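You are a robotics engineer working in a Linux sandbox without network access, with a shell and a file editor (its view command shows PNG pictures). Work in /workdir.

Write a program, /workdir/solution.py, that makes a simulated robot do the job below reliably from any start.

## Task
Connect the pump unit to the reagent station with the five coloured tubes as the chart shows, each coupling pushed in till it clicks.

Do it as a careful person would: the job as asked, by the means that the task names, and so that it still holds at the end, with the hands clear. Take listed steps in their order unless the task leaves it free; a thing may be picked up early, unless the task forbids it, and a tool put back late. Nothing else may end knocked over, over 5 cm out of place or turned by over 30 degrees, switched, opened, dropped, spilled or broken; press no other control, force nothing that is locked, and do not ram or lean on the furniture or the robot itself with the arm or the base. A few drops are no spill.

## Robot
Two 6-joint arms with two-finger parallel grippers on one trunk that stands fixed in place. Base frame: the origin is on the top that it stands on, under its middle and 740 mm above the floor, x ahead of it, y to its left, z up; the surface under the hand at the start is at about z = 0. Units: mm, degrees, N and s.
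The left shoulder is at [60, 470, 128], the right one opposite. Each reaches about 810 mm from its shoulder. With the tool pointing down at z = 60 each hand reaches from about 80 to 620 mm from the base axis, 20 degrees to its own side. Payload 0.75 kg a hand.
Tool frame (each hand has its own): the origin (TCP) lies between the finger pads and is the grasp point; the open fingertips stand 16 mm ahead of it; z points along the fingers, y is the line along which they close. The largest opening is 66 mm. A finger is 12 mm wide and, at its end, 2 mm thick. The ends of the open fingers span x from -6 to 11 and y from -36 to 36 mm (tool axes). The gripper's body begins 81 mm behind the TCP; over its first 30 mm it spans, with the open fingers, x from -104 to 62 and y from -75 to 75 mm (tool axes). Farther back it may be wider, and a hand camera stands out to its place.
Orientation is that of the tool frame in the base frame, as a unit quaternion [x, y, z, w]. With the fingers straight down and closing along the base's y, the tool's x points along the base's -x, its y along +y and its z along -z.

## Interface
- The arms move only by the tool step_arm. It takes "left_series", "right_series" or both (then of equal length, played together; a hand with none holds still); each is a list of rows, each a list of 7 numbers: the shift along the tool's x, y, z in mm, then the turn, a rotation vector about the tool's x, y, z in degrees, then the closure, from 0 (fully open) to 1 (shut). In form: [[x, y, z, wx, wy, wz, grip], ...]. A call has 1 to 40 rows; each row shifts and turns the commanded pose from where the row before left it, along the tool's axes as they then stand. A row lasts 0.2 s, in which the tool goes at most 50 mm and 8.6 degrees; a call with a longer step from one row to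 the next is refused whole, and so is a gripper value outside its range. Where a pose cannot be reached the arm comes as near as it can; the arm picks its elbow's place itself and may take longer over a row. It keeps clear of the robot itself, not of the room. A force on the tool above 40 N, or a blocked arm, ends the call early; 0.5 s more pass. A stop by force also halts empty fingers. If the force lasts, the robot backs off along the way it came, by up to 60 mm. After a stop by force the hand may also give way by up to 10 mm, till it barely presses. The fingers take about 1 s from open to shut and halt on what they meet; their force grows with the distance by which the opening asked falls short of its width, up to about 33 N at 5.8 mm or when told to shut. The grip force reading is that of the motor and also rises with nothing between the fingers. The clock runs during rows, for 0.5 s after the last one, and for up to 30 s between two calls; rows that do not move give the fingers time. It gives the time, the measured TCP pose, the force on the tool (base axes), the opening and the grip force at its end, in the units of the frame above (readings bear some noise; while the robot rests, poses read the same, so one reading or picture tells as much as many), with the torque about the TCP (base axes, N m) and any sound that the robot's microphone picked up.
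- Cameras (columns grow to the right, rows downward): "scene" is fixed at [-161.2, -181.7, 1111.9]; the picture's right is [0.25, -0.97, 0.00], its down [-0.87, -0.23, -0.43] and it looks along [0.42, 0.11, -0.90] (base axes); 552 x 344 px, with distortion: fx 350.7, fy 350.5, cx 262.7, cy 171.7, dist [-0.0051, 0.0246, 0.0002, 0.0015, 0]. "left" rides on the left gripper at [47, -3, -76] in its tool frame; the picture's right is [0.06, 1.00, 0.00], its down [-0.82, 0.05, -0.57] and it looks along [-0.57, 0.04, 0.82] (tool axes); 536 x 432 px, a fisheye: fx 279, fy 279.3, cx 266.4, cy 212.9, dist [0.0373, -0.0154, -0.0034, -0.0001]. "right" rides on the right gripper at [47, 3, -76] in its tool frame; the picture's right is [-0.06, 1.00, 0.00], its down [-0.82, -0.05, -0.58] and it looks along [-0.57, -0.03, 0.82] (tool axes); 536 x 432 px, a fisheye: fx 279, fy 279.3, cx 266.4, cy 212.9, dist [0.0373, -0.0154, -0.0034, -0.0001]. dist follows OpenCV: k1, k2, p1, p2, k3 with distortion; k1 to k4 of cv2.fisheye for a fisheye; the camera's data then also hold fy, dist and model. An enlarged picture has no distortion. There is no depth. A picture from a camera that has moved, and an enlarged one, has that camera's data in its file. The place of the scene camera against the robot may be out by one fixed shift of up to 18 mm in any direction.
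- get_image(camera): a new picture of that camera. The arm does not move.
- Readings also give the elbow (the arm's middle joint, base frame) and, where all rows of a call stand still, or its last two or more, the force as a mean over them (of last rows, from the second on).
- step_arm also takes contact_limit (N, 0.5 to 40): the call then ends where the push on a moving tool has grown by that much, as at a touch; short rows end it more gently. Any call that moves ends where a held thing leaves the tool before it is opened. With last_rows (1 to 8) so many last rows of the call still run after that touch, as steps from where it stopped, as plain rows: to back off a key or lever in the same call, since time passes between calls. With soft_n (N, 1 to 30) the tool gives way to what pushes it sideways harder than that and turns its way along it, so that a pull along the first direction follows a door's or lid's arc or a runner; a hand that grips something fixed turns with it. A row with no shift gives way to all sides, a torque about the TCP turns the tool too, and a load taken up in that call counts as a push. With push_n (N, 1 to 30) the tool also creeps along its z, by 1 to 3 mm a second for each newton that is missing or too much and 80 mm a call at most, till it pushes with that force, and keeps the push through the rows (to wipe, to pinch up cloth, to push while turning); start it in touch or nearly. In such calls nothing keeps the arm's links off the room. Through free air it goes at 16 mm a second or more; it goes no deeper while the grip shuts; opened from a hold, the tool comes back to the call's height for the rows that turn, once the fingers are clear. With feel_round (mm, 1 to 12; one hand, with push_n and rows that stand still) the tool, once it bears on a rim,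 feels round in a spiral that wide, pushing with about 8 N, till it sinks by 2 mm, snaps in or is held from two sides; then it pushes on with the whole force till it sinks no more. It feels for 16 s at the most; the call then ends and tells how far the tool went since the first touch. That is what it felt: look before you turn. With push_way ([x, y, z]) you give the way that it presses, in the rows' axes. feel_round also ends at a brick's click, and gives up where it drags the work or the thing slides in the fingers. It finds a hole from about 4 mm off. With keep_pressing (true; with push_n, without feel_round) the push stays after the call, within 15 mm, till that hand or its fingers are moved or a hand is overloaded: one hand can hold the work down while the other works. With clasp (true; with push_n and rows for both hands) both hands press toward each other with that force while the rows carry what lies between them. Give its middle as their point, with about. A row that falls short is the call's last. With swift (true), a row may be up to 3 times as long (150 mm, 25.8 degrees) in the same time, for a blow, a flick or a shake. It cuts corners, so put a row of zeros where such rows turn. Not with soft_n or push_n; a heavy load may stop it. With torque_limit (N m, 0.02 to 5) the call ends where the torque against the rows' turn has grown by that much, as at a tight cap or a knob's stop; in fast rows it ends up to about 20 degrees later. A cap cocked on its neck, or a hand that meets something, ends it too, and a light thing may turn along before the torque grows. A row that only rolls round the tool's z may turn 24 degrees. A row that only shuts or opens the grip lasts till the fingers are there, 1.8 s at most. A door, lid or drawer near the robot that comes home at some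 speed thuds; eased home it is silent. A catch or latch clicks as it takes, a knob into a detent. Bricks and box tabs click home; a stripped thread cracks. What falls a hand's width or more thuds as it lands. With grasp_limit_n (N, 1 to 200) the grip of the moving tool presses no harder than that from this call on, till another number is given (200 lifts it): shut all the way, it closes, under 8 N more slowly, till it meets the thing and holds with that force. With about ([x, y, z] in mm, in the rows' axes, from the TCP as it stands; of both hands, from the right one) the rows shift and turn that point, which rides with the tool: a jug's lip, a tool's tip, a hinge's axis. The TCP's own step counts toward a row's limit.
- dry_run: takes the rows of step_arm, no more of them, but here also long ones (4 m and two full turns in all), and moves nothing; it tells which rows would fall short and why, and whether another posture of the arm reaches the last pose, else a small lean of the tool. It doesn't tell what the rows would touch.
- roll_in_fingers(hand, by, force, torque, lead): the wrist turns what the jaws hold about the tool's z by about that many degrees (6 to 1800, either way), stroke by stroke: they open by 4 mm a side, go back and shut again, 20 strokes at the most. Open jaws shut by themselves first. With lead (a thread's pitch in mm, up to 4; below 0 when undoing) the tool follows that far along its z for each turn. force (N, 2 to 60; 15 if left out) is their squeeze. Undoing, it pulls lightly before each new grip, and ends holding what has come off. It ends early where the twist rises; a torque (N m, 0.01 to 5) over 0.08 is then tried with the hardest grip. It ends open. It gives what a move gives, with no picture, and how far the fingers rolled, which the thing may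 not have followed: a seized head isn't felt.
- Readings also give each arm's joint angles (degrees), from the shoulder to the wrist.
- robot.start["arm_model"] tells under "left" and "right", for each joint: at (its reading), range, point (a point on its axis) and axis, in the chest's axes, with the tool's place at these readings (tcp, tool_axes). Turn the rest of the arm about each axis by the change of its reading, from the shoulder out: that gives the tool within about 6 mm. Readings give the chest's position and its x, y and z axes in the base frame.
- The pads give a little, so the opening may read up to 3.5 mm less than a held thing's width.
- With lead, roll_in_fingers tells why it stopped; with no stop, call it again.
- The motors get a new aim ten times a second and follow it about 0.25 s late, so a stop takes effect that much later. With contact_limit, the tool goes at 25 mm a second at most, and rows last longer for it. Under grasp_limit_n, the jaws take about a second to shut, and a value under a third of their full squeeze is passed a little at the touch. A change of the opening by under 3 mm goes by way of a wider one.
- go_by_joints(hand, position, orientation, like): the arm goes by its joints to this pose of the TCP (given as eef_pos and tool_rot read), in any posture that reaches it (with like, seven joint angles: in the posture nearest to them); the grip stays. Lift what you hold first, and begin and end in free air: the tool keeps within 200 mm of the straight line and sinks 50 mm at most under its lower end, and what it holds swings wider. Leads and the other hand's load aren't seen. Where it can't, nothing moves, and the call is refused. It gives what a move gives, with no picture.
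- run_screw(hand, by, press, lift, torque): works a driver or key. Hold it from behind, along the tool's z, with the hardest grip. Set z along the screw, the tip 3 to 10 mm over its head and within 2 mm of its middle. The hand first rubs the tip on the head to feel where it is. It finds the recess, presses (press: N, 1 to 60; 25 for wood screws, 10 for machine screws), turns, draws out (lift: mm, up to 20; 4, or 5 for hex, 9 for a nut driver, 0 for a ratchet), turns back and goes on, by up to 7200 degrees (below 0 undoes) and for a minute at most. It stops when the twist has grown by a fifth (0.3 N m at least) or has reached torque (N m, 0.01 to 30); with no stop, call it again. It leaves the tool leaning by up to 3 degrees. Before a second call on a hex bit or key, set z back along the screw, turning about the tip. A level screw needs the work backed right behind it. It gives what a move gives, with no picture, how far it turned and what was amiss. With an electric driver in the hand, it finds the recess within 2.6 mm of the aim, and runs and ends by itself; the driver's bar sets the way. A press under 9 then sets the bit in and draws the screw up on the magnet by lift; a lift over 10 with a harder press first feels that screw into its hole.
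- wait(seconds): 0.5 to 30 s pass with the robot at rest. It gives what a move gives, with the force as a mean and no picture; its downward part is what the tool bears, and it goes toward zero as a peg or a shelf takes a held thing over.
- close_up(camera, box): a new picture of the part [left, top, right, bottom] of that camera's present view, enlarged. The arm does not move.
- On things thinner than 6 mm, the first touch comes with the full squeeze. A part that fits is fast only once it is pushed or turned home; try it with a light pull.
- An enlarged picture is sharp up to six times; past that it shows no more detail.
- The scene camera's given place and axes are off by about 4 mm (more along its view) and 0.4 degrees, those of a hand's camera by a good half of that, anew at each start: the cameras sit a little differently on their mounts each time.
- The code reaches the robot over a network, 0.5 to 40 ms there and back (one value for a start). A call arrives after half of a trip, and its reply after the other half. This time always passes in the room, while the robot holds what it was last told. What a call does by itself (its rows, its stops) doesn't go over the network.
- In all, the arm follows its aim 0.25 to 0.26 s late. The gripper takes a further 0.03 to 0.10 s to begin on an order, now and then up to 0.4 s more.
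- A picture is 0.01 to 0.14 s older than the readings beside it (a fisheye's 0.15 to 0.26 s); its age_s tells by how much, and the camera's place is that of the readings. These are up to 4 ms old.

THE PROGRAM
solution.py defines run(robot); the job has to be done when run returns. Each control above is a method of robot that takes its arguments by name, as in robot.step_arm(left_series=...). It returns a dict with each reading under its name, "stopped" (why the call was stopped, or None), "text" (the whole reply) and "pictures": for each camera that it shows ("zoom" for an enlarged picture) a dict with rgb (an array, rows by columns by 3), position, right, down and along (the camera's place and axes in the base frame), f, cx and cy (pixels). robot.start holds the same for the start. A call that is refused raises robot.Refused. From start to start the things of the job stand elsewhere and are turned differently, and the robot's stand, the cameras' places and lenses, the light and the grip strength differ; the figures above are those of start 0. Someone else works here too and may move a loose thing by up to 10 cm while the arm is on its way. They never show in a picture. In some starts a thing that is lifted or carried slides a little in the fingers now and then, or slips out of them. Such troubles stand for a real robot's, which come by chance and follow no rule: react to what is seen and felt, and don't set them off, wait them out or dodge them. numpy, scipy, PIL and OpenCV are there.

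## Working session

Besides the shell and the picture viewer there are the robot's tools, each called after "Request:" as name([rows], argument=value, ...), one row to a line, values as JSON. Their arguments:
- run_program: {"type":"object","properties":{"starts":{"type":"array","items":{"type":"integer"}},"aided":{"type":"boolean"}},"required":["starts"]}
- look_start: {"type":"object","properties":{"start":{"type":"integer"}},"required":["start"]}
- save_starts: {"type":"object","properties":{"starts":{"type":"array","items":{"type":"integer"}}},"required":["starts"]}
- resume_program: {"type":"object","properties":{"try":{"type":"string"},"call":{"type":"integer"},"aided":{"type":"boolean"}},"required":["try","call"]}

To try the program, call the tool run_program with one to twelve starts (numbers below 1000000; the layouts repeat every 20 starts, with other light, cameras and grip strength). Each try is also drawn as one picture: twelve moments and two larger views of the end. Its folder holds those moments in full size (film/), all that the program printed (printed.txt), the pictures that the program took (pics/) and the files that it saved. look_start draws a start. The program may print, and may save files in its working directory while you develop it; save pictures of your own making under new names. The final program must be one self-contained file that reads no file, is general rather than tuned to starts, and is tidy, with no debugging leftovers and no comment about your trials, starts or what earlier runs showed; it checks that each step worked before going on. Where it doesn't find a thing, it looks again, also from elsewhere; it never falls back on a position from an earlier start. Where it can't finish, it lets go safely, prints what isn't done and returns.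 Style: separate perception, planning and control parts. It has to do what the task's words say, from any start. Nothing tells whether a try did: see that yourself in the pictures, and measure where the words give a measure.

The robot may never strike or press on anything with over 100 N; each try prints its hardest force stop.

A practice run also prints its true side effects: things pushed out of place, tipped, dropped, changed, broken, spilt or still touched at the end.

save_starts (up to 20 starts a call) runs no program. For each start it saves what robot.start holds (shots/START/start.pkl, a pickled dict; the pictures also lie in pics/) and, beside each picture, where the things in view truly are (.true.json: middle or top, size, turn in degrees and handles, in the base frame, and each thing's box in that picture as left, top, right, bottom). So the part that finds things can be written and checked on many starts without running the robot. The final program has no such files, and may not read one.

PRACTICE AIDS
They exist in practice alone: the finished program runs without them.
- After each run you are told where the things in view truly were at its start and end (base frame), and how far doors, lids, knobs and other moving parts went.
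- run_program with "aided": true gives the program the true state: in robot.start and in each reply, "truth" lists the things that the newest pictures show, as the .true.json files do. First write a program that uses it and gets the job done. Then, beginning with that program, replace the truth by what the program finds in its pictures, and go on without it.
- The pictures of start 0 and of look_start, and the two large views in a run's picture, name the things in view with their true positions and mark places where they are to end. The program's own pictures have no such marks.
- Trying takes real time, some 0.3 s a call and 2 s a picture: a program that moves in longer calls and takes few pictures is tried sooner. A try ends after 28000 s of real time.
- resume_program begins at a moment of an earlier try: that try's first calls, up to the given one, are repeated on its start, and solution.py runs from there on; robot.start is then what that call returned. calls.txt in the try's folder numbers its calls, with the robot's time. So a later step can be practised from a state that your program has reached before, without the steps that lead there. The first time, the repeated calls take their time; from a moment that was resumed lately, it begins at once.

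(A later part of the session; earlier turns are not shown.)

```bash
cd /workdir && cat parts/00_head.py parts/10_geometry.py parts/18_outlines.py parts/20_coupling.py
```

```text
"""Connect the pump unit to the reagent station with five coloured tubes, as the chart shows."""

import contextlib
import functools
import itertools

import cv2
import numpy as np
from scipy.optimize import least_squares
from scipy.spatial.transform import Rotation
# ---------------------------------------------------------------- geometry

UP = np.array([0.0, 0.0, 1.0])


def unit(v):
    return v / np.linalg.norm(v)


def turn(axis, degrees):
    return Rotation.from_euler(axis, degrees, degrees=True).as_matrix()


def wrap(degrees):
    return (degrees + 180.0) % 360.0 - 180.0


class Pose:
    """A rigid placement: rotation R and position p (mm)."""

    def __init__(self, R=None, p=(0, 0, 0)):
        self.R = np.eye(3) if R is None else np.asarray(R, float)
        self.p = np.asarray(p, float)

    def __matmul__(self, other):
        return Pose(self.R @ other.R, self.R @ other.p + self.p)

    def __call__(self, points):
        return np.asarray(points, float) @ self.R.T + self.p

    def inv(self):
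        return Pose(self.R.T, -self.R.T @ self.p)

    def shifted(self, by):
        """Moved along the outer frame's axes."""
        return Pose(self.R, self.p + by)

    def nudged(self, step):
        """Moved by a shift (mm) and a rotation vector (degrees) in its own axes."""
        return self @ Pose(Rotation.from_rotvec(step[3:6], degrees=True).as_matrix(), step[:3])

    def step_to(self, other):
        """The step with which nudged() gives the other pose."""
        rel = self.inv() @ other
        return np.r_[rel.p, Rotation.from_matrix(rel.R).as_rotvec(degrees=True)]

    @property
    def heading(self):
        return float(np.degrees(np.arctan2(self.R[1, 0], self.R[0, 0])))


def level(x, y, z, heading):
    return Pose(turn("z", heading), (x, y, z))


class View:
    """A picture with its camera. The camera's pose has x right, y down and z along the view."""

    def __init__(self, picture):
        self.rgb = picture["rgb"]
        axes = np.column_stack([picture["right"], picture["down"], picture["along"]])
        self.pose = Pose(Rotation.from_matrix(axes).as_matrix(), picture["position"])
        self.focal = np.array([picture["f"], picture.get("fy", picture["f"])], float)
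        self.centre = np.array([picture["cx"], picture["cy"]], float)
        self.fisheye = picture.get("model") == "fisheye"
        self.dist = np.asarray(picture.get("dist", np.zeros(5)), float)
        self.size = np.array(self.rgb.shape[1::-1])
        self.tool = None

    def paint(self):
        return Paint(self.rgb)

    def project(self, points, pose=None):
        """Pixels of points in the base frame; the camera stands at pose, if that is given."""
        pose = pose or self.pose
        local = (np.asarray(points, float) - pose.p) @ pose.R
        k = self.dist
        if self.fisheye:
            off = np.maximum(np.linalg.norm(local[..., :2], axis=-1, keepdims=True), 1e-9)
            a = np.arctan2(off, local[..., 2:])
            xy = local[..., :2] / off * a * (1 + k[0] * a**2 + k[1] * a**4 + k[2] * a**6 + k[3] * a**8)
        else:
            xy = local[..., :2] / np.maximum(local[..., 2:], 1e-3)
            if k.any():
                x, y = xy[..., 0], xy[..., 1]
                rr = x * x + y * y
                gain = 1 + k[0] * rr + k[1] * rr**2 + k[4] * rr**3
                xy = np.stack([x * gain + 2 * k[2] * x * y + k[3] * (rr + 2 * x * x),
                               y * gain + 2 * k[3] * x * y + k[2] * (rr + 2 * y * y)], -1)
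        return xy * self.focal + self.centre

    def rays(self, pixels):
        """Unit rays through the pixels, in the camera's own axes."""
        xy = ((np.asarray(pixels, float) - self.centre) / self.focal).reshape(-1, 1, 2)
        if len(xy) and self.dist.any():
            undistort = cv2.fisheye.undistortPoints if self.fisheye else cv2.undistortPoints
            xy = undistort(xy, np.eye(3), self.dist)
        rays = np.c_[xy.reshape(-1, 2), np.ones(len(xy))]
        return rays / np.linalg.norm(rays, axis=1, keepdims=True)

    def at_height(self, pixels, z):
        rays = self.rays(pixels) @ self.pose.R.T
        return self.pose.p + rays * ((z - self.pose.p[2]) / np.minimum(rays[:, 2:], -1e-6))

    def shows(self, pixels, margin=0):
        return np.all((pixels >= margin) & (pixels <= self.size - 1 - margin), axis=-1)

    def box_round(self, pixels, margin):
        """Left, top, right and bottom of the part of the picture that holds these pixels."""
        first = np.clip(pixels.min(0) - margin, 0, self.size - 41)
        last = np.clip(pixels.max(0) + margin, first + 40, self.size - 1)
        return [int(v) for v in (*first, *last)]

    def scale_at(self, point):
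        """Pixels per millimetre at the point's distance."""
        return self.focal[0] / np.linalg.norm(point - self.pose.p)


def sample(image, pixels):
    """The image's values at fractional pixels."""
    flat = np.asarray(pixels, np.float32).reshape(-1, pixels.shape[-2], 2)
    values = cv2.remap(image, flat, None, cv2.INTER_LINEAR, borderMode=cv2.BORDER_REPLICATE)
    return values.reshape(pixels.shape[:-1] + image.shape[2:])
# ---------------------------------------------------------------- perception: colours and outlines

COLOURS = ("green", "yellow", "blue", "black", "red")


class Paint:
    """A picture's colours, freed of the cast of its light.

    A field has two layers: one that tells a thing from its surroundings in light and shade alike, and one in
    proportion to the brightness, in which a blurred edge keeps its true place."""

    def __init__(self, rgb):
        image = cv2.GaussianBlur(rgb.astype(np.float32), (0, 0), 0.7)
        few = image[::4, ::4].reshape(-1, 3)
        top = few.max(1)
        grey = few[(top > 70) & (top < 250) & (top - few.min(1) < 0.3 * top)]
        cast = np.median(grey / grey.mean(1, keepdims=True), axis=0) if len(grey) > 50 else np.float32(1)
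        self.image = image / cast
        self.value = self.image.max(2)
        self.chroma = (self.value - self.image.min(2)) / (self.value + 20)

    def darkness(self):
        return np.dstack([-1.5 * np.log(self.value + 5), -self.value])

    def whiteness(self):
        least = self.image.min(2)
        return np.dstack([3 * np.log(least + 20), least])

    def tint(self, colour):
        """The field that is about 1 where the picture has the colour, and 0 or less elsewhere."""
        r, g, b = np.moveaxis(self.image, 2, 0)
        if colour == "black":
            ground = cv2.morphologyEx(cv2.blur(self.value, (9, 9)), cv2.MORPH_CLOSE, np.ones((151, 151), np.uint8))
            dark = np.log(0.9 * np.minimum(cv2.blur(ground, (61, 61)), 1.2 * np.percentile(self.value, 70)) / (self.value + 5))
            return np.dstack([dark / 0.7 - 3 * np.maximum(self.chroma - 0.2, 0), -self.value]).astype(np.float32)
        lead, full = {"red": (r - np.maximum(1.25 * g, b), 0.5), "green": (g - np.maximum(r, b), 0.3),
                      "blue": (b - np.maximum(r, g), 0.4), "yellow": (np.minimum(r, 2 * g - 0.8 * r) - b, 0.5)}[colour]
        return np.dstack([np.clip(lead / (self.value + 20) / full, 0, 1.2), np.maximum(lead, 0)])


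def hull_of(view, points):
    return cv2.convexHull(view.project(points).astype(np.float32))


def uncovered(pixels, hulls, margin):
    """Which pixels lie outside all the convex outlines, even when these are widened by the margin."""
    free = np.ones(len(pixels), bool)
    for hull in hulls:
        corners = hull.reshape(-1, 2)
        edges = np.roll(corners, -1, 0) - corners
        normals = np.c_[edges[:, 1], -edges[:, 0]] / np.maximum(np.linalg.norm(edges, axis=1, keepdims=True), 1e-9)
        free &= (pixels @ normals.T - (corners * normals).sum(1)).max(1) >= margin
    return free


def outline(view, pose, part, step):
    """Evenly spaced points of a convex part's outline (in its own frame) and their outward normals in the picture."""
    pixels = view.project(pose(part))
    ring = cv2.convexHull(pixels.astype(np.float32), returnPoints=False).ravel()
    ring = np.r_[ring, ring[0]]
    edges = np.diff(pixels[ring], axis=0)
    lengths = np.maximum(np.linalg.norm(edges, axis=1), 1e-9)
    run = np.r_[0, np.cumsum(lengths)]
    at = np.arange(step / 2, run[-1], step)
    k = np.minimum(np.searchsorted(run, at) - 1, len(edges) - 1)
    share = ((at - run[k]) / lengths[k])[:, None]
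    points = part[ring[k]] * (1 - share) + part[ring[k + 1]] * share
    return points, np.c_[edges[k, 1], -edges[k, 0]] / lengths[k, None]


def find_edges(field, pixels, normals, reach):
    """Where the field falls most steeply along each normal: the offset, and the height of that fall."""
    step = max(0.5, reach / 30)
    s = np.arange(-reach - 6 * step, reach + 6.5 * step, step)
    profile = sample(field, pixels[:, None] + s[None, :, None] * normals[:, None])
    fall, sharp = np.moveaxis(profile[:, :-6] + profile[:, 1:-5] - profile[:, 5:-1] - profile[:, 6:], 2, 0)
    s, rows = s[3:-3], np.arange(len(pixels))
    rough = np.argmax(fall * np.exp(-0.5 * (s / reach) ** 2), axis=1)
    k = np.argmax(np.where(np.abs(s - s[rough, None]) < 2.6, sharp, -np.inf)[:, 1:-1], axis=1) + 1
    before, peak, after = sharp[rows, k - 1], sharp[rows, k], sharp[rows, k + 1]
    fine = np.clip(0.5 * (before - after) / np.minimum(before - 2 * peak + after, -1e-6), -1, 1)
    return s[k] + fine * step, fall[rows, rough] / 2


def contrast(field, pixels, normals, gap):
    """How much the field falls, on the whole, from a gap inside an outline to a gap outside it."""
    inner, outer = (sample(field, pixels + side * gap * normals)[..., 0] for side in (-1, 1))
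    return np.clip(inner - outer, -0.5, 0.8).mean(-1)


class Fit:
    """A fitted pose, and for each part how many points of its outline show and how many of these lie on an edge."""

    def __init__(self, pose, shown, found):
        self.pose, self.shown, self.found = pose, np.array(shown), np.array(found)
        self.support = self.found / np.maximum(self.shown, 1)
        self.score = 0.0


def fit_outline(view, parts_at, start, spread, reaches, prior=None):
    """Pull a model's outline onto the picture's edges, looking as far for them as each of the reaches (mm) in turn.

    parts_at(pose) lists (field, points, normals) for each part; the field falls outward across its outline.
    spread tells how far the pose may lie from the prior (mm and degrees, in its own axes)."""
    pose, prior = start, prior or start
    stiff = 1 / np.asarray(spread, float) ** 2
    for reach in reaches:
        parts = parts_at(pose)
        shown = [len(points) for _, points, _ in parts]
        if sum(shown) < 12:
            return Fit(pose, shown, [0] * len(parts))
        scale = view.scale_at(pose.p)
        found = [find_edges(field, view.project(pose(points)), normals, max(reach * scale, 2.0))
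                 for field, points, normals in parts if len(points)]
        offset, height = (np.concatenate(column) for column in zip(*found))
        points, normals = (np.vstack([part[k] for part in parts]) for k in (1, 2))
        target = view.project(pose(points)) + offset[:, None] * normals
        clear = height > 0.12
        noise = max(0.12 * reach * scale, 0.7)

        def misses(at):
            return ((view.project(at(points)) - target) * normals).sum(1)

        for _ in range(4):
            miss = misses(pose)
            slopes = np.column_stack([(misses(pose.nudged(d)) - miss) / 0.05 for d in 0.05 * np.eye(6)])
            weight = clear / (noise**2 + miss**2)
            pose = pose.nudged(np.linalg.solve(slopes.T @ (slopes * weight[:, None]) + np.diag(stiff),
                                               stiff * pose.step_to(prior) - slopes.T @ (weight * miss)))
    good = clear & (np.abs(misses(pose)) < max(0.4 * scale, 1.2))
    return Fit(pose, shown, [part.sum() for part in np.split(good, np.cumsum(shown)[:-1])])
# ---------------------------------------------------------------- perception: couplings
# A coupling's frame: origin in the middle of its square body, x toward its white nose, z up.

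BODY_HALF = np.array([14.0, 8.0, 8.0])
NOSE_TIP = 28.0
RELIEF_END = -24.0
TUBE_RADIUS = 2.5
LOOSE_SPREAD = (15, 15, 6, 15, 8, 25)
DISTANT_SPREAD = (20, 20, 0.4, 1, 1, 30)
HELD_SPREAD = (5, 1.5, 4, 6, 10, 2)
LEAST_SCORE, SURE_SCORE = 0.55, 0.75


def rounded_box(half, radius):
    ways = np.array([unit(np.array(w, float)) for w in itertools.product(range(3), repeat=3) if any(w)])
    octant = half - radius + radius * ways
    return np.unique(np.vstack([octant * s for s in itertools.product((-1, 1), repeat=3)]).round(2), axis=0)


def lathe(*rings, corners=20):
    a = np.linspace(0, 2 * np.pi, corners, endpoint=False)
    return np.vstack([np.c_[np.full(len(a), x), r * np.cos(a), r * np.sin(a)] for x, r in rings])


BODY = rounded_box(BODY_HALF, 2.75)
RELIEF = lathe((-BODY_HALF[0], 4.3), (RELIEF_END, 3.65))
NOSE = lathe((BODY_HALF[0], 3.0), (NOSE_TIP - 0.5, 3.0), (NOSE_TIP + 0.2, 2.3))
STUB = lathe((RELIEF_END, TUBE_RADIUS), (RELIEF_END - 12, TUBE_RADIUS))
CORES = [lathe((-10, 5), (-3, 5), (3, 5), (10, 5), corners=6), lathe(*((x, 1.5) for x in (-17, -20, -23)), corners=4),
         lathe(*((x, 1) for x in (18, 22, 26)), corners=4)]


def roll_of(coupling):
    """How far a coupling is rolled from lying flat on one of its four sides (degrees)."""
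    return (np.degrees(np.arctan2(coupling.R[2, 1], coupling.R[2, 2])) + 45) % 90 - 45


class CouplingFinder:
    """Finds and fits couplings of one colour in one picture."""

    def __init__(self, view, colour):
        self.view, self.colour, self.hidden = view, colour, finger_hulls(view)
        self.tint, self.white = view.paint.tint(colour), view.paint.whiteness()
        other_tubes = (view.paint.chroma > 0.4) & (self.tint[..., 0] < 0.15)
        self.from_others = cv2.distanceTransform((~other_tubes).astype(np.uint8), cv2.DIST_L2, 3)

    def shown(self, pixels, margin):
        """Which pixels are in the picture and this far from the fingers and from tubes of other colours."""
        if not len(pixels):
            return np.zeros(0, bool)
        return uncovered(pixels, self.hidden, margin) & self.view.shows(pixels, 3) & (sample(self.from_others, pixels) > margin)

    def parts_at(self, pose, whole=False):
        """Field, outline points and normals of body, strain relief and nose; unless whole, only what the picture shows."""
        view, scale = self.view, self.view.scale_at(pose.p)
        body, relief, nose, stub = (hull_of(view, pose(part)) for part in (BODY, RELIEF, NOSE, STUB))
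        from_ahead = pose.inv()(view.pose.p)[0] > BODY_HALF[0]
        parts = []
        for field, part, spacing, covers in ((self.tint, BODY, 0.9, [relief, stub] + [nose] * int(from_ahead)),
                                             (self.tint, RELIEF, 0.6, [body, stub]), (self.white, NOSE, 0.35, [body])):
            points, normals = outline(view, pose, part, spacing * max(scale, 1.5))
            pixels = view.project(pose(points))
            free = uncovered(pixels, covers, 0.5 * scale) & (whole | self.shown(pixels, scale))
            parts.append((field, points[free], normals[free]))
        return parts

    def in_sight(self, pose):
        """The share of a coupling's outline that the picture would show at this pose."""
        shown, whole = (sum(len(points) for _, points, _ in self.parts_at(pose, whole)) for whole in (False, True))
        return shown / max(whole, 1)

    def colouring(self, pose):
        """From -1 to 1 for body, strain relief and nose: how well what shows of each has the colour that it should."""
        eye, agreements = pose.inv()(self.view.pose.p), []
        for core, sign in zip(CORES, (1, 1, -1)):
            pixels = self.view.project(pose(core))
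            shown = self.shown(pixels, 0)
            if core is not CORES[0]:
                sight = core + np.linspace(0, 40, 20)[:, None, None] * unit(eye)
                shown &= ~(np.abs(sight) < BODY_HALF + 1.2).all(-1).any(0)
            agreement = sign * np.clip((sample(self.tint, pixels)[:, 0] - 0.35) / 0.2, -1, 1)
            agreements.append(agreement[shown].sum() / max(shown.sum(), 4))
        return np.array(agreements)

    def likeness(self, pose):
        """A quick measure of how much the picture looks like a coupling at about this pose."""
        scale, score = self.view.scale_at(pose.p), self.colouring(pose) @ (0.1, 0.15, 0.15)
        for (field, points, normals), gap, share in zip(self.parts_at(pose), (2.5, 1.8, 1.6), (1.0, 0.4, 0.5)):
            if len(points):
                score += share * contrast(field, self.view.project(pose(points)), normals, gap * scale)
        return score

    def fit(self, guess, spread, reaches=(5, 3, 2, 1.2, 0.8, 0.6)):
        """The fit from a guess. Its score is the share of the outline that was found, or 0 if the colours are wrong."""
        rough = fit_outline(self.view, self.parts_at, guess, spread, reaches[:-2])
        fit = fit_outline(self.view, self.parts_at, rough.pose, spread, reaches[-4:])
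        body, relief, nose = self.colouring(fit.pose)
        if abs(fit.pose.R[2, 0]) < 0.6 and body > 0.1 and min(relief, nose) > -0.5 and relief + nose > -0.1 and fit.found[0] >= 15:
            share = self.in_sight(fit.pose)
            fit.score = fit.found.sum() / fit.shown.sum() * share / (0.3 + 0.7 * share) - 0.001 * abs(roll_of(fit.pose))
        return fit

    def fits_at(self, place, spread, count):
        """Fits from the likeliest headings at a place, both lying flat and lying on an edge."""
        guesses = [level(*place, heading) for heading in range(0, 360, 20)]
        ranked = sorted(((self.likeness(guess), k) for k, guess in enumerate(guesses)), reverse=True)
        return [self.fit(guesses[k] @ Pose(turn("x", roll)), spread)
                for likeness, k in ranked[:count] if likeness > 0.4 for roll in (0, 40)]

    def find(self, allowed, spread, least=SURE_SCORE):
        """All couplings that lie on the table at allowed places and score this well, as fits, the best first."""
        depth = cv2.distanceTransform((self.tint[..., 0] > 0.45).astype(np.uint8), cv2.DIST_L2, 5)
        peaks = np.argwhere((depth > 1.5) & (depth >= cv2.dilate(depth, np.ones((7, 7), np.uint8))))[:, ::-1]
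        if not len(peaks):
            return []
        places = self.view.at_height(peaks, BODY_HALF[2])
        radii = depth[peaks[:, 1], peaks[:, 0]] * np.linalg.norm(places - self.view.pose.p, axis=1) / self.view.focal[0]
        keep = (radii > 4.5) & (radii < 16) & self.shown(peaks, 0) & allowed(places)
        tried, fits = [], []
        for place in places[keep][np.argsort(-radii[keep])]:
            if len(tried) < 25 and all(np.linalg.norm(place - other) > 7 for other in tried):
                tried.append(place)
                fits += self.fits_at(place, spread, 3)
        return distinct(fit for fit in fits if fit.score > least and self.is_credible(fit))

    def is_credible(self, fit):
        """Whether a fit lies near the table and, as shadows and lettering are black too, a black one shows its nose."""
        return fit.pose.p[2] < 40 and (self.colour != "black" or (fit.found[2] >= 10 and fit.support[2] > 0.5))

    def near(self, guess, allowed):
        """The pose of the loose coupling that shows best round a guessed pose, or None."""
        def best_of(fits):
            return max(fits, key=lambda f: f.score - 0.002 * np.linalg.norm(f.pose.p - guess.p))

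        best = self.fit(guess, LOOSE_SPREAD)
        if best.score < 0.85:
            best = best_of([best, *self.find(allowed, LOOSE_SPREAD, LEAST_SCORE)])
        if best.score < 0.85:
            starts = [level(*best.pose.p, best.pose.heading + swing) @ Pose(turn("x", roll))
                      for swing in (0, 20, -20, 180, 200, 160) for roll in (0, 40)]
            best = best_of([best, *filter(self.is_credible, (self.fit(start, LOOSE_SPREAD) for start in starts))])
        return best.pose if best.score > LEAST_SCORE else None

    def in_fingers(self, guess):
        """The pose of a held coupling, which may have slid, tipped or rolled from the guess; or None."""
        best = None
        for roll, slope, x, z in itertools.product((0, 45), (0, -20, 20), (0, -6, 6), (0, -4, 4)):
            fit = self.fit(guess @ Pose(turn("y", slope) @ turn("x", roll), (x, 0, z)), HELD_SPREAD, (3, 2, 1.2, 0.8, 0.6))
            support = fit.found[:2].sum() / max(fit.shown[:2].sum(), 1)
            if fit.score > (best.score + 0.03 if best else 0.4) and support > 0.7:
                best = fit
                if support > 0.88:
                    break
        return best and best.pose


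def distinct(fits):
    """The fits without repeats, the best first."""
    kept = []
    for fit in sorted(fits, key=lambda f: -f.score):
        if all(np.linalg.norm(fit.pose.p - other.pose.p) > 20 for other in kept):
            kept.append(fit)
    return kept
```

```bash
cd /workdir && cat parts/50_room.py parts/54_grasps.py parts/60_arm.py
```

```text
# ---------------------------------------------------------------- planning: what to keep clear of

SIDE_WALLS = 565.0
NEAREST_FACE = 290.0
UNIT_BOXES = {"pump": [((0, -146, 0), (200, 146, 168)), ((-11, -130, 88), (0, 130, 132)), ((180, -210, 0), (320, 210, 520))],
              "station": [((0, -147, 0), (200, 147, 100)), ((25, -135, 0), (120, 135, 265))]}


def box_points(low, high, spacing=16.0):
    """Points along the edges of a box."""
    ticks = [np.linspace(a, b, int(np.ceil((b - a) / spacing)) + 1) for a, b in zip(low, high)]
    points = np.array(list(itertools.product(*ticks)))
    return points[((points == low) | (points == high)).sum(1) >= 2]


HAND_BODY = np.vstack([box_points((-20, -75, -106), (20, 75, -80)), box_points((42, -11, -97), (62, 11, -74)),
                       Pose(turn("y", 28), (-86, 0, -118))(box_points((-22, -22, -15), (22, 22, 15)))])


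def hand_points(opening):
    """Points on the gripper's hull, in the tool's frame."""
    share = np.linspace(0, 1, 8)[:, None, None]
    edges = [finger[:4] * (1 - share) + finger[[5, 4, 6, 7]] * share for finger in fingers(opening)]
    return np.vstack([HAND_BODY, *(e.reshape(-1, 3) for e in edges)])


class Box:
    def __init__(self, pose, low, high):
        self.half = (np.array(high) - low) / 2
        self.inward = (pose @ Pose(None, low + self.half)).inv()

    def distance(self, points):
        beyond = np.abs(self.inward(points)) - self.half
        return np.linalg.norm(np.maximum(beyond, 0), axis=-1) + np.minimum(beyond.max(-1), 0)


class Room:
    """The fixed things, and the couplings that have been plugged in."""

    def __init__(self):
        self.units = [Box(Pose(), (NEAREST_FACE, -380, 0), (700, 380, 265))]
        self.plugs = {}

    @property
    def boxes(self):
        return [*self.units, *self.plugs.values()]

    def place_units(self, units):
        self.units = [Box(pose.shifted(-UP * pose.p[2]), *box) for name, pose in units.items() for box in UNIT_BOXES[name]]

    def add_plug(self, port):
        self.plugs[port] = Box(port, (RELIEF_END - BODY_HALF[0], -9, -9), (0, 9, 9))

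    def remove_plug(self, port):
        del self.plugs[port]

    def hides(self, points, eye):
        """Which of the points have a box between them and the eye."""
        sight = points + np.linspace(0, 0.45, 60)[:, None, None] * (eye - points)
        return np.min([box.distance(sight) for box in self.boxes], axis=(0, 1)) < 0

    def distance(self, points):
        """How far each point is from the nearest thing other than the table."""
        xy = points[..., :2]
        feet = np.linalg.norm(xy[..., None, :] - ARM_FEET, axis=-1).min(-1) - FOOT_RADIUS
        return np.min([SIDE_WALLS + 8 - np.abs(points[..., 1]), np.linalg.norm(xy, axis=-1) - POLE_RADIUS,
                       np.maximum(feet, points[..., 2] - 130), *(box.distance(points) for box in self.boxes)], axis=0)

    def clearance(self, chain, q, hand):
        """The least distance of an arm at these joint angles, with these points on its tool, from the room's things."""
        tool, joints, axes = chain.links(q)
        shoulder, elbow, wrist = joints[1], joints[2], joints[4]
        share = np.linspace(0, 1, 7)[:, None]
        middles = np.vstack([elbow + share * (wrist - elbow), wrist + share * 0.4 * (tool.p - wrist)])
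        sideways = 45 * abs(axes[1, 1]) + 22 * abs(axes[1, 0])
        upper_arm = SIDE_WALLS + 8 - max(abs(elbow[1]), abs(shoulder[1])) - sideways
        return min(self.distance(tool(hand)).min(), self.distance(middles).min() - 38, upper_arm)
# ---------------------------------------------------------------- planning: grasps

HOVER = 55.0
BEST_PITCH = 38
LEAST_PLUG_PITCH = 30
ON_BODY, ON_RELIEF = -1.0, -21.0
SHIFT_COST = 25.0
LEAST_MOVE = 35.0
EASY_SPIN = 155.0
COUPLING_LOW, COUPLING_HIGH = (RELIEF_END, -8, -8), (NOSE_TIP, 8, 8)


def upright(coupling):
    """The coupling's pose without any roll about its axis, and with its slope kept within bounds."""
    slope = np.clip(np.degrees(np.arcsin(coupling.R[2, 0])), -15, 15)
    return Pose(turn("z", coupling.heading) @ turn("y", -slope), coupling.p)


class Grasp:
    """A way to hold a coupling by the sides of its body or, where there is no room for that, of its strain relief.

    The fingers lean toward the nose by pitch and round the coupling's axis by roll; a flipped hand has its camera
    over the nose. Only a hand that leans well toward the nose fits in front of a port."""

    def __init__(self, pitch, roll, flipped, opening, along=ON_BODY):
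        self.pitch, self.roll, self.flipped, self.opening, self.along = pitch, roll, flipped, opening, along
        self.can_plug = pitch >= LEAST_PLUG_PITCH and not flipped and along == ON_BODY
        self.least_width = 12.0 if along == ON_BODY else 3.0
        self.hand = hand_points(opening)
        self.way_out = turn("x", roll) @ UP
        R = hand_pose((0, 0, 0), 0, pitch, roll).R @ turn("z", 180 * flipped)
        grip = Pose(R, np.array([along, 0, -0.5]) - R @ FINGERTIP)
        self.rise = max(0.0, 1 - BODY_HALF[2] - grip(self.hand)[:, 2].min())
        self.grip = grip.shifted(UP * self.rise)
        self.cost = (0.2 * abs(roll) + 0.1 * abs(pitch - BEST_PITCH) + 2 * flipped + 0.1 * (34 - opening) + self.rise
                     + SHIFT_COST * (not self.can_plug) + 10 * (along == ON_RELIEF))

    def at(self, coupling, height=0.0):
        return upright(coupling) @ self.grip.shifted(self.way_out * height)

    def is_like(self, other):
        return (self.flipped, self.along) == (other.flipped, other.along) and abs(self.roll - other.roll) < 15

    def crowding(self, coupling, others):
        return crowding(self.at(coupling)(self.hand), others, 4.0)

    def held(self):
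        """The coupling's pose in the tool's frame once the pads have squared it up."""
        return Grasp(self.pitch, 0, self.flipped, self.opening).grip.inv()


def all_grasps():
    rolls = (0, 10, -10, 20, -20, 30, -30, 38, -38)
    ways = [*itertools.product((38, 30, 46, 15, 0, -15), rolls, (False, True), (34, 24)),
            *itertools.product((30, 15, 0), rolls, (False, True), (20, 15), [ON_RELIEF])]
    return sorted((grasp for grasp in itertools.starmap(Grasp, ways) if grasp.rise < 3), key=lambda grasp: grasp.cost)


GRASPS = all_grasps()


def approach(arm, grasp, coupling, margin):
    """The joint angles at the grasp, if the arm can come down to it with this clearance; else None."""
    if arm.room.distance(grasp.at(coupling)(grasp.hand)).min() < margin:
        return None
    above = postures(arm.chain, grasp.at(coupling, HOVER))
    way = above is not None and straight(arm.chain, above, grasp.at(coupling))
    return way[-1] if way and all(arm.room.clearance(arm.chain, q, grasp.hand) >= margin for q in way) else None


def turns_short_way(arm, q, grasp, coupling, port):
    """Whether the wrist can turn a coupling to its port without winding the tube round the hand."""
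    there = postures(arm.chain, port @ Pose(None, (-50, 0, 0)) @ grasp.held().inv())
    if there is None:
        return False
    turned = arm.side * ((there[5] - q[5]) - (there[0] - q[0]))
    return abs(turned - wrap(port.heading - coupling.heading)) < 150


def crowding(points, others, margin):
    """How far the points reach into this margin round the other couplings."""
    return sum(max(0.0, margin - Box(other, COUPLING_LOW, COUPLING_HIGH).distance(points).min()) for other in others)


def choose_grasp(arm, coupling, port, others, failed, may_wind):
    """The best grasp of a coupling (None if there is none), and whether it can be plugged in from that grasp.

    Grasps count as worse if they are like the failed ones, if their pads would meet the body's edges and not its
    sides, or if they leave the wrist no room to turn the coupling toward its port."""
    best, least = (None, False), np.inf
    spin = arm.side * np.clip(wrap(port.heading - coupling.heading), -100, 100)
    for grasp in GRASPS:
        askew = abs((roll_of(coupling) - grasp.roll + 45) % 90 - 45) * (grasp.along == ON_BODY)
        cost = grasp.cost + 0.6 * max(0.0, askew - 25) + 6 * sum(map(grasp.is_like, failed))
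        q = approach(arm, grasp, coupling, -1.0) if cost < least else None
        if q is not None:
            direct = grasp.can_plug and (may_wind or turns_short_way(arm, q, grasp, coupling, port))
            tight = max(0.0, 7 - arm.room.clearance(arm.chain, q, grasp.hand))
            cost += 0.7 * tight**2 + 3 * grasp.crowding(coupling, others)
            if not direct:
                cost += SHIFT_COST * grasp.can_plug + 0.1 * max(0.0, abs(q[5] + spin) - EASY_SPIN)
            if cost < least:
                best, least = (grasp, direct), cost
    return best


def can_plug_from(arm, coupling, port):
    """Whether the easiest grasp has plenty of room at a coupling, and can take it from there to its port."""
    q = approach(arm, GRASPS[0], coupling, 15.0)
    return q is not None and abs(q[5]) < EASY_SPIN and turns_short_way(arm, q, GRASPS[0], coupling, port)


def choose_spot(arm, grasp, coupling, port, others, anchor, share):
    """A place to which this grasp can take a coupling and where it can be grasped for plugging in; else the one below it.

    It is sought round the point that lies this share of the way to the front of the port. The coupling is only
    turned toward its port, and it must still do if its tube swings it back half of the way."""
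    middle = coupling.p + share * (port((-100, 0, 0)) - coupling.p)
    to_port = wrap(port.heading - coupling.heading)
    steps = np.arange(-180, 181, 20)
    swings = [np.sign(to_port) * swing for swing in (0, 20, 45, 70, 100, 130) if swing < abs(to_port) + 20]
    moves = sorted(itertools.product(steps, steps, swings), key=lambda m: np.hypot(*m[:2]) + abs(m[2] - share * to_port))
    for dx, dy, swing in moves:
        spot = level(middle[0] + dx, middle[1] + dy, BODY_HALF[2], coupling.heading + swing)
        if np.linalg.norm((spot.p - coupling.p)[:2]) < LEAST_MOVE or arm.room.distance(spot.p) < 80:
            continue
        if anchor is not None and np.linalg.norm(spot.p - anchor) > LEASH:
            continue
        if crowding(spot(box_points((-45, -18, 0), (35, 18, 1), 9)), others, 8.0):
            continue
        if all(can_plug_from(arm, spot @ Pose(turn("z", -back)), port) for back in {0, swing / 2}):
            down = approach(arm, grasp, spot, 8.0)
            if down is not None and abs(down[5] - arm.q[5]) < 150:
                return spot
    return level(*coupling.p[:2], BODY_HALF[2], coupling.heading)
# ---------------------------------------------------------------- control: one arm

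FULL_OPENING = 66.0
# For each joint, in degrees: a fixed part, and a part for each metre of the lever that the arm's weight has on it.
SAG = np.array([[0.0, 0.25, 0.07, 0.0, 0.0, 0.0], [0.0, -3.0, -2.4, -9.3, -6.6, 0.0]])
DEAD_BAND = np.array([[0.25, 0.07, 0.29, 0.08, 0.04, 0.26], [0.0, 1.35, 0.6, 2.0, 2.0, 0.0]])
STIFFNESS = np.array([1400.0, 3500.0, 3200.0, 900.0, 1400.0, 170.0])
ROW_TIME = 0.2
STILL = np.zeros(6)


class Arm:
    """One arm. Its joint angles q and its pose are true ones: the readings with the joints' offsets added."""

    def __init__(self, robot, name, room):
        self.robot, self.name, self.room = robot, name, room
        self.side = 1 if name == "left" else -1
        self.chain = Chain(robot.start["arm_model"][name], np.array(robot.start["chest position"]))
        self.offsets = np.zeros(6)
        self.trim = np.zeros(6)
        self.closure = 0.0
        self.take(robot.start)
        self.command, self.adrift = self.read, True
        self.lens = View(robot.start["pictures"][name])
        self.camera = self.given_camera = self.read.inv() @ self.lens.pose

    def take(self, reply):
        self.read = Pose(Rotation.from_quat(reply[self.name + "_tool_rot"]).as_matrix(), reply[self.name + "_eef_pos"])
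        angles = np.array(reply[self.name + "_joint angles"])[Chain.JOINTS]
        rounded = self.chain.forward(angles).p
        self.angles = angles + np.degrees(np.linalg.pinv(self.chain.slopes(angles, rounded).T) @ (self.read.p - rounded))
        self.opening = reply[self.name + "_width"]
        self.force = np.array(reply[self.name + "_wrist_force"])

    @property
    def q(self):
        return self.angles + self.offsets

    @property
    def pose(self):
        return self.chain.forward(self.q)

    def synchronise(self):
        """Make the commanded pose a known one, which it is not after a move that was stopped or fell short."""
        with contextlib.suppress(self.robot.Refused):
            reply = self.robot.go_by_joints(hand=self.name, position=self.read.p.tolist(), like=np.insert(self.angles, 2, 0).tolist(),
                                            orientation=Rotation.from_matrix(self.read.R).as_quat().tolist())
            self.command, self.adrift = self.read, False
            self.take(reply)

    def send(self, rows, **limits):
        series = [[*map(float, row), self.closure] for row in rows]
        reply = self.robot.step_arm(**{self.name + "_series": series}, **limits)
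        self.take(reply)
        for row in rows:
            self.command = self.command.nudged(row)
        if reply["stopped"] or "out of reach" in reply["text"]:
            self.command, self.adrift = self.read, True
        if reply["stopped"]:
            raise Blocked(reply["stopped"])
        return reply

    def drag(self, angles):
        """By how much each joint hangs behind its command under the arm's weight, and how far friction adds to that."""
        tool, points, axes = self.chain.links(angles)
        levers = -np.cross(axes, 0.75 * points[4] + 0.25 * tool.p - points)[:, 2] / 1000
        return SAG[0] + SAG[1] * levers + self.trim, DEAD_BAND[0] + DEAD_BAND[1] * np.abs(levers)

    def follow(self, path, speed=200.0, opening=None, touching=False, **limits):
        """Take the joints along a path, each commanded ahead by what its friction and load hold it back.

        What is still missing at the end goes into the next move, unless the tool may be touching something."""
        if self.adrift:
            self.synchronise()
        if opening is not None:
            self.closure = 1 - opening / FULL_OPENING
        path = np.array(path) - self.offsets
        poses = [self.chain.forward(q) for q in path]
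        steps = np.array([a.step_to(b) for a, b in zip(poses, poses[1:])])
        shifts, turns = np.linalg.norm(steps.reshape(-1, 2, 3), axis=2).T
        clock = np.r_[0, np.cumsum(np.maximum(shifts / (ROW_TIME * speed), turns / 7) + 1e-6)]
        ticks = np.linspace(0, clock[-1], int(np.ceil(clock[-1])) + 1)
        stops = np.column_stack([np.interp(ticks, clock, joint) for joint in path.T])
        commands, lead = [self.command], self.lead()
        for before, stop in zip(stops, stops[1:]):
            sag, band = self.drag(stop)
            lead = np.where(np.abs(stop - before) > 0.08, np.sign(stop - before) * band, np.clip(lead, -0.7 * band, 0.7 * band))
            commands.append(self.chain.forward(stop + lead + sag))
        rows = [row for a, b in zip(commands, commands[1:]) for row in split(a, b)] + [STILL]
        for k in range(0, len(rows), 40):
            self.send(rows[k:k + 40], **limits)
        if not touching and not self.adrift:
            self.trim = np.clip(self.trim + 0.3 * (path[-1] - self.angles), -0.6, 0.6)

    def lead(self):
        commanded = self.chain.inverse(self.command, self.angles)
        return np.zeros(6) if commanded is None else commanded - self.angles - self.drag(self.angles)[0]

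    def press(self, q, point, force):
        """Command the joints as far beyond q as makes the soft arm exert this force (N) at a point of the tool."""
        beyond = self.chain.slopes(q, point) @ force / STIFFNESS
        angles = q - self.offsets
        return self.send(split(self.command, self.chain.forward(angles + self.drag(angles)[0] + beyond)) + [STILL])

    def move(self, *poses, **options):
        """Take the tool through the poses along straight lines."""
        path = [self.q]
        for pose in poses:
            line = straight(self.chain, path[-1], pose)
            if line is None:
                raise Blocked(f"the {self.name} arm does not reach {pose.p.round()}")
            path += line[1:]
        self.follow(path, **options)

    def travel(self, pose, heights=(85, 330), load=np.zeros((0, 3)), anchor=None, **options):
        """Take the tool to a pose by a way that is clear of the room."""
        if not self.has_room_at(pose, options.get("opening", self.opening), -3.0):
            raise Blocked(f"the {self.name} arm does not reach {pose.p.round()}")
        hand = np.vstack([hand_points(self.opening), load])
        self.follow(route(self.room, self.chain, self.q, postures(self.chain, pose), hand, heights, anchor), **options)

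    def has_room_at(self, pose, opening, margin):
        q = postures(self.chain, pose)
        return q is not None and self.room.clearance(self.chain, q, hand_points(opening)) >= margin

    def withdraw(self, shifts, speed=100.0):
        """Move by the first of the shifts that leaves the arm room, or else by the one that leaves it the most."""
        hand = hand_points(self.opening)
        ways = [way for way in (straight(self.chain, self.q, self.pose.shifted(shift)) for shift in shifts) if way]
        if not ways:
            raise Blocked(f"the {self.name} arm cannot draw back")
        self.follow(max(ways, key=lambda way: min(2.0, self.room.clearance(self.chain, way[-1], hand))), speed)

    def settle(self, pose, within, tries=3, touching=False):
        """Work the tool closer to the pose than one move gets it."""
        for _ in range(tries):
            if np.linalg.norm(self.pose.p - pose.p) < within:
                break
            self.move(pose, speed=50.0, touching=touching)

    def grip(self, opening):
        self.closure = 1 - opening / FULL_OPENING
        return self.send([STILL] * 3)

    def look(self, at=None, margin=0):
        """A picture from the hand's camera; if points are given, enlarged to them with a margin in pixels."""
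        if at is None:
            view = View(self.robot.get_image(camera=self.name)["pictures"][self.name])
        else:
            box = self.lens.box_round(self.lens.project(np.reshape(at, (-1, 3)), self.pose @ self.camera), margin)
            view = View(self.robot.close_up(camera=self.name, box=box)["pictures"]["zoom"])
        view.angles, view.tool, view.opening = self.angles, self.pose, self.opening
        view.in_lens = Pose() if at is None else Pose((self.read @ self.given_camera).R.T @ view.pose.R)
        view.pose = self.pose @ self.camera @ view.in_lens
        return view


def split(start, end):
    """Rows from one commanded pose to another, as many as the limits of a row call for."""
    step = start.step_to(end)
    count = int(max(1, np.ceil(np.linalg.norm(step[:3]) / 49), np.ceil(np.linalg.norm(step[3:]) / 8.5)))
    stops = [start.nudged(step * k / count) for k in range(count + 1)]
    return [a.step_to(b) for a, b in zip(stops, stops[1:])]
```

```bash
cd /workdir && cat parts/70_survey.py dev/run.py dev/main.py dev/hook.py dev/x5.py; cat dev/build.sh
```

```text
# ---------------------------------------------------------------- skills: getting to know the place

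PARK = (300.0, 470.0, 320.0)
LOOKOUTS = [((230, 150, 190), 0, 48), ((225, 50, 120), 20, 35), ((200, 150, 130), 70, 25), ((180, 290, 90), 90, 35)]
MORE_LOOKOUTS = [((230, 80, 170), 0, 48), ((225, 230, 130), 15, 48), ((220, 120, 130), -20, 40)]
CHART_LOOKS = [(14, 0), (19, 25), (10, -25)]
UNIT_OF = {"left": "pump", "right": "station"}


def own_side(arm, position, heading, pitch):
    return hand_pose(np.multiply(position, (1, arm.side, 1)), arm.side * heading, pitch)


def park(arm):
    arm.travel(own_side(arm, PARK, 0, 0), speed=240.0)


def face_view(arm, unit_pose, aside=0):
    """An enlarged picture of a unit's row of ports and of the labels under it."""
    arm.travel(unit_pose @ hand_pose((-80, aside, 100), 0, 36), opening=FULL_OPENING)
    return arm.look(unit_pose([(0, y, z) for y in (-140, 140) for z in (-58, 20)]), 8)


def chart_view(arm, pump, heading):
    """An enlarged picture of the chart; the heading swings the fingers off one of its columns."""
    arm.travel(pump @ hand_pose((-80, 0, 190), heading, 44), opening=FULL_OPENING)
    return arm.look((pump @ CHART)([(0, y, z) for y in (-CHART_HALF_WIDTH, CHART_HALF_WIDTH) for z in (0, CHART_HEIGHT)]), 4)


def study_chart(arms, units, faces):
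    """For each unit, the port that the chart gives each colour. What is unclear is looked at again from elsewhere."""
    chart = {}
    for arm in arms:
        name = UNIT_OF[arm.name]
        for heading, aside in CHART_LOOKS:
            if aside:
                park(arms[0])
                faces[name] = face_view(arm, units[name], aside)
                park(arm)
            chart[name] = read_chart(name, chart_view(arms[0], units["pump"], arm.side * heading), faces[name], units)
            if chart[name]:
                break
        else:
            raise Blocked(f"the chart's column for the {name} could not be read")
    park(arms[0])
    return chart


class Overhead:
    """The fixed scene camera."""

    def __init__(self, robot):
        self.robot = robot
        self.lens = View(robot.start["pictures"]["scene"])
        self.given = self.pose = self.lens.pose

    def look(self, at):
        """A picture enlarged to these points."""
        box = self.lens.box_round(self.lens.project(at, self.pose), 0)
        view = View(self.robot.close_up(camera="scene", box=box)["pictures"]["zoom"])
        view.in_lens = self.given.inv() @ view.pose
        view.pose = self.pose @ view.in_lens
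        return view

    def tiles(self):
        tile = np.array([(0, 0, 0), (310, 0, 0), (0, 380, 0), (310, 380, 0)])
        return [self.look(tile + (x, y, 0)) for x in (-40, 210) for y in (-510, -190, 130)]


def look_round(arm, lookouts, calibration):
    """Take pictures from the lookouts; the fingers in them show how the camera sits on the hand."""
    views = []
    for lookout in lookouts:
        arm.travel(own_side(arm, *lookout))
        views.append(arm.look())
    park(arm)
    shifts = [shift for shift in map(fingertip_shift, views) if shift is not None]
    if shifts:
        arm.camera = arm.camera.shifted(-np.median(shifts, axis=0))
    for view in views:
        view.pose = view.tool @ arm.camera @ view.in_lens
        calibration.add_view(view, arm)


def survey(arms, overhead, room):
    """Look at the table from above and with both hands, and work out where everything truly stands.

    Gives the calibration, and a picture of each unit's face."""
    calibration = Calibration(arms, overhead.given)
    for arm in arms:
        park(arm)
    for view in overhead.tiles():
        calibration.add_view(view)
    for lookouts in (LOOKOUTS, MORE_LOOKOUTS):
        for arm in arms:
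            look_round(arm, lookouts, calibration)
        if calibration.solve():
            break
    else:
        raise Blocked("the two units' ports were not found")
    room.place_units(calibration.units)
    faces = {}
    for arm in arms:
        name = UNIT_OF[arm.name]
        faces[name] = face_view(arm, calibration.units[name])
        calibration.add_view(faces[name], arm)
        park(arm)
    calibration.solve()
    room.place_units(calibration.units)
    overhead.pose = overhead.given.nudged(calibration.scene_shift)
    return calibration, faces
def run(robot):
    job = Job(robot)
    try:
        job.prepare()
        while job.step():
            pass
    except (Blocked, robot.Refused) as trouble:
        print(f"The work cannot go on: {trouble}")
        for arm in job.arms:
            with contextlib.suppress(Blocked, robot.Refused):
                retire(arm)
    undone = [str(end) for end in job.open_ends()] if job.ends else ["all five tubes"]
    print("Not connected: " + ", ".join(undone) if undone else "All five tubes are connected.")
def run(robot):
    robot = Counted(robot)
    try:
        if 'STATE' in globals(): job = restore(robot)
        else:
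            job = Job(robot); job.prepare(); note('job', units=job.units, offsets=[a.offsets for a in job.arms], camera=[a.camera for a in job.arms], ends=[(e.colour, e.arm.name, e.port, e.pose) for e in job.ends])
        for k in range(globals().get('STEPS', 99)):
            checkpoint(robot, job, quiet=True)
            if not job.step(): break
        print('open:', [str(e) for e in job.open_ends()])
    finally:
        dump()
# ---- development hooks
import copy, pickle, os, time, json, io, base64, zlib
np.set_printoptions(precision=1, suppress=True, linewidth=200)
LOG = []
class Counted:
    def __init__(self, robot, calls=0): self.robot, self.calls, self.start, self.Refused = robot, calls, robot.start, robot.Refused
    def __getattr__(self, name):
        def call(**k):
            self.calls += 1; r = getattr(self.robot, name)(**k); self.last = r; return r
        return call
class _P(pickle.Pickler):
    light = False
    def persistent_id(self, o):
        if isinstance(o, Counted): return 'ROBOT'
        if isinstance(o, type) and o.__module__ == Pose.__module__: return o.__name__
        if self.light and isinstance(o, np.ndarray) and o.dtype == np.uint8 and o.ndim == 3: return 'NONE'
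class _U(pickle.Unpickler):
    robot = None
    def persistent_load(self, i): return self.robot if i == 'ROBOT' else None if i == 'NONE' else globals()[i]
def note(kind, **k): LOG.append(dict(kind=kind, **k))
def dump():
    with open('log.pkl', 'wb') as f: _P(f).dump(LOG)
def undump(f): return _U(open(f, 'rb')).load()
def checkpoint(robot, state, name='', quiet=False):
    with open(f'ck_{robot.calls}.pkl', 'wb') as f:
        p = _P(f); p.light = True; p.dump(state)
    if not quiet: print('checkpoint', robot.calls, name)
def restore(robot):
    Arm.adrift = False; End.shifts = 0
    u = _U(io.BytesIO(zlib.decompress(base64.b64decode(STATE)))); u.robot = robot; robot.calls = STATE_CALL
    return u.load()
def truth_of(r):
    T = r.get('truth', []); return T['things'] if isinstance(T, dict) else T
_look, _send, _olook = Arm.look, Arm.send, Overhead.look
def look(self, *a, **k):
    v = _look(self, *a, **k); note('view', arm=self.name, view=copy.copy(v), call=self.robot.calls, truth=truth_of(self.robot.last)); return v
def olook(self, *a, **k):
    v = _olook(self, *a, **k); note('view', arm=None, view=copy.copy(v), call=self.robot.calls, truth=truth_of(self.robot.last)); return v
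def send(self, rows, **k):
    try: return _send(self, rows, **k)
    finally:
        r = getattr(self.robot, 'last', None)
        if r and 't' in r: note('send', arm=self.name, rows=len(rows), command=self.command, pose=self.pose, read=self.read, angles=self.angles, t=r['t'],
         text=extra(r), stopped=r.get('stopped'), force=self.force, torque=np.array(r[self.name + '_wrist_torque']), opening=self.opening, closure=self.closure, call=self.robot.calls, sag=self.trim)
Arm.look, Arm.send, Overhead.look = look, send, olook
_ph, _pu, _ho, _rp, _near, _inf = push_home, pick_up, hover_over, refit_port, CouplingFinder.near, CouplingFinder.in_fingers
def push_home(arm, port, held):
    note('push', port=port, held=held); r = _ph(arm, port, held); note('pushed', ok=r[0]); return r
def hover_over(arm, colour, coupling, *a):
    note('pick', arm=arm.name, colour=colour, pose=coupling, call=arm.robot.calls)
    p, g, d = _ho(arm, colour, coupling, *a); note('chosen', grasp=(g.pitch, g.roll, int(g.flipped), g.opening, int(g.along)), direct=d, pose=p); return p, g, d
def pick_up(arm, *a):
    _pu(arm, *a); note('picked', width=arm.opening)
def refit_port(*a):
    p = _rp(*a); note('ring' if p else 'noring', pose=p, args=a[1:]); return p
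def near(self, guess, allowed):
    p = _near(self, guess, allowed); note('fit' if p else 'nofit', pose=p, args=(self.colour, [guess], (12,))); return p
def in_fingers(self, guess):
    p = _inf(self, guess); note('fit' if p else 'nofit', pose=p, args=(self.colour, [guess], (5,))); return p
CouplingFinder.near, CouplingFinder.in_fingers = near, in_fingers
View.__getstate__ = lambda self: {k: v for k, v in self.__dict__.items() if k != 'paint'}
def rpy(p): return Rotation.from_matrix(p.R).as_euler('ZYX', degrees=True)
def show(p): return f'{p.p} {rpy(p)}'
def extra(r):
    return ' | '.join(l for l in r['text'].split('\n') if l.strip() and not l.startswith(('t:', 'left_', 'right_', 'chest', 'head pan', 'left joints allow', 'right joints allow')))

exec(open('/workdir/dev/P.py').read())
L=undump('runs/023_start112/log.pkl'); out=[]
for e in L:
    if e['kind']=='view' and e['call'] in (9,10,12,14,16,30,79,80,81):
        v=e['view']; F=CouplingFinder(v,'black'); true=level(336,149,8,80)
        px=v.project(true.p[None])
        if not v.shows(px)[0]: continue
        depth = cv2.distanceTransform((F.tint[..., 0] > 0.45).astype(np.uint8), cv2.DIST_L2, 5)
        x,y=px[0].astype(int); r=int(25*v.scale_at(true.p))
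        sub=depth[max(y-r,0):y+r,max(x-r,0):x+r]
        fits=F.fits_at(v.at_height(np.array(np.unravel_index(sub.argmax(),sub.shape))[None,::-1]+[max(x-r,0),max(y-r,0)],8)[0],DISTANT_SPREAD if e['arm'] is None else LOOSE_SPREAD,3)
        print(e['call'],'radius',sub.max()/v.scale_at(true.p),[(round(f.score,2),f.pose.p.round(),round(f.pose.heading),f.support.round(1),f.found[2],F.colouring(f.pose).round(1)) for f in fits][:3])
        r*=3; t=np.clip(F.tint[...,0]*200,0,255).astype(np.uint8); out+= [np.hstack([bgr(v)[max(y-r,0):y+r,max(x-r,0):x+r],cv2.cvtColor(t,cv2.COLOR_GRAY2BGR)[max(y-r,0):y+r,max(x-r,0):x+r]])]
mont(out,'v/a.png',3,560)
#!/bin/bash
# usage: build.sh [extra files]  -> solution.py
cd /workdir
python3 - "$@" <<'PY'
import glob,sys
fs=sorted(glob.glob('parts/*.py'))+sys.argv[1:]
open('solution.py','w').write('\n\n\n'.join(open(f).read().strip('\n') for f in fs)+'\n')
PY
python3 -m py_compile solution.py
```

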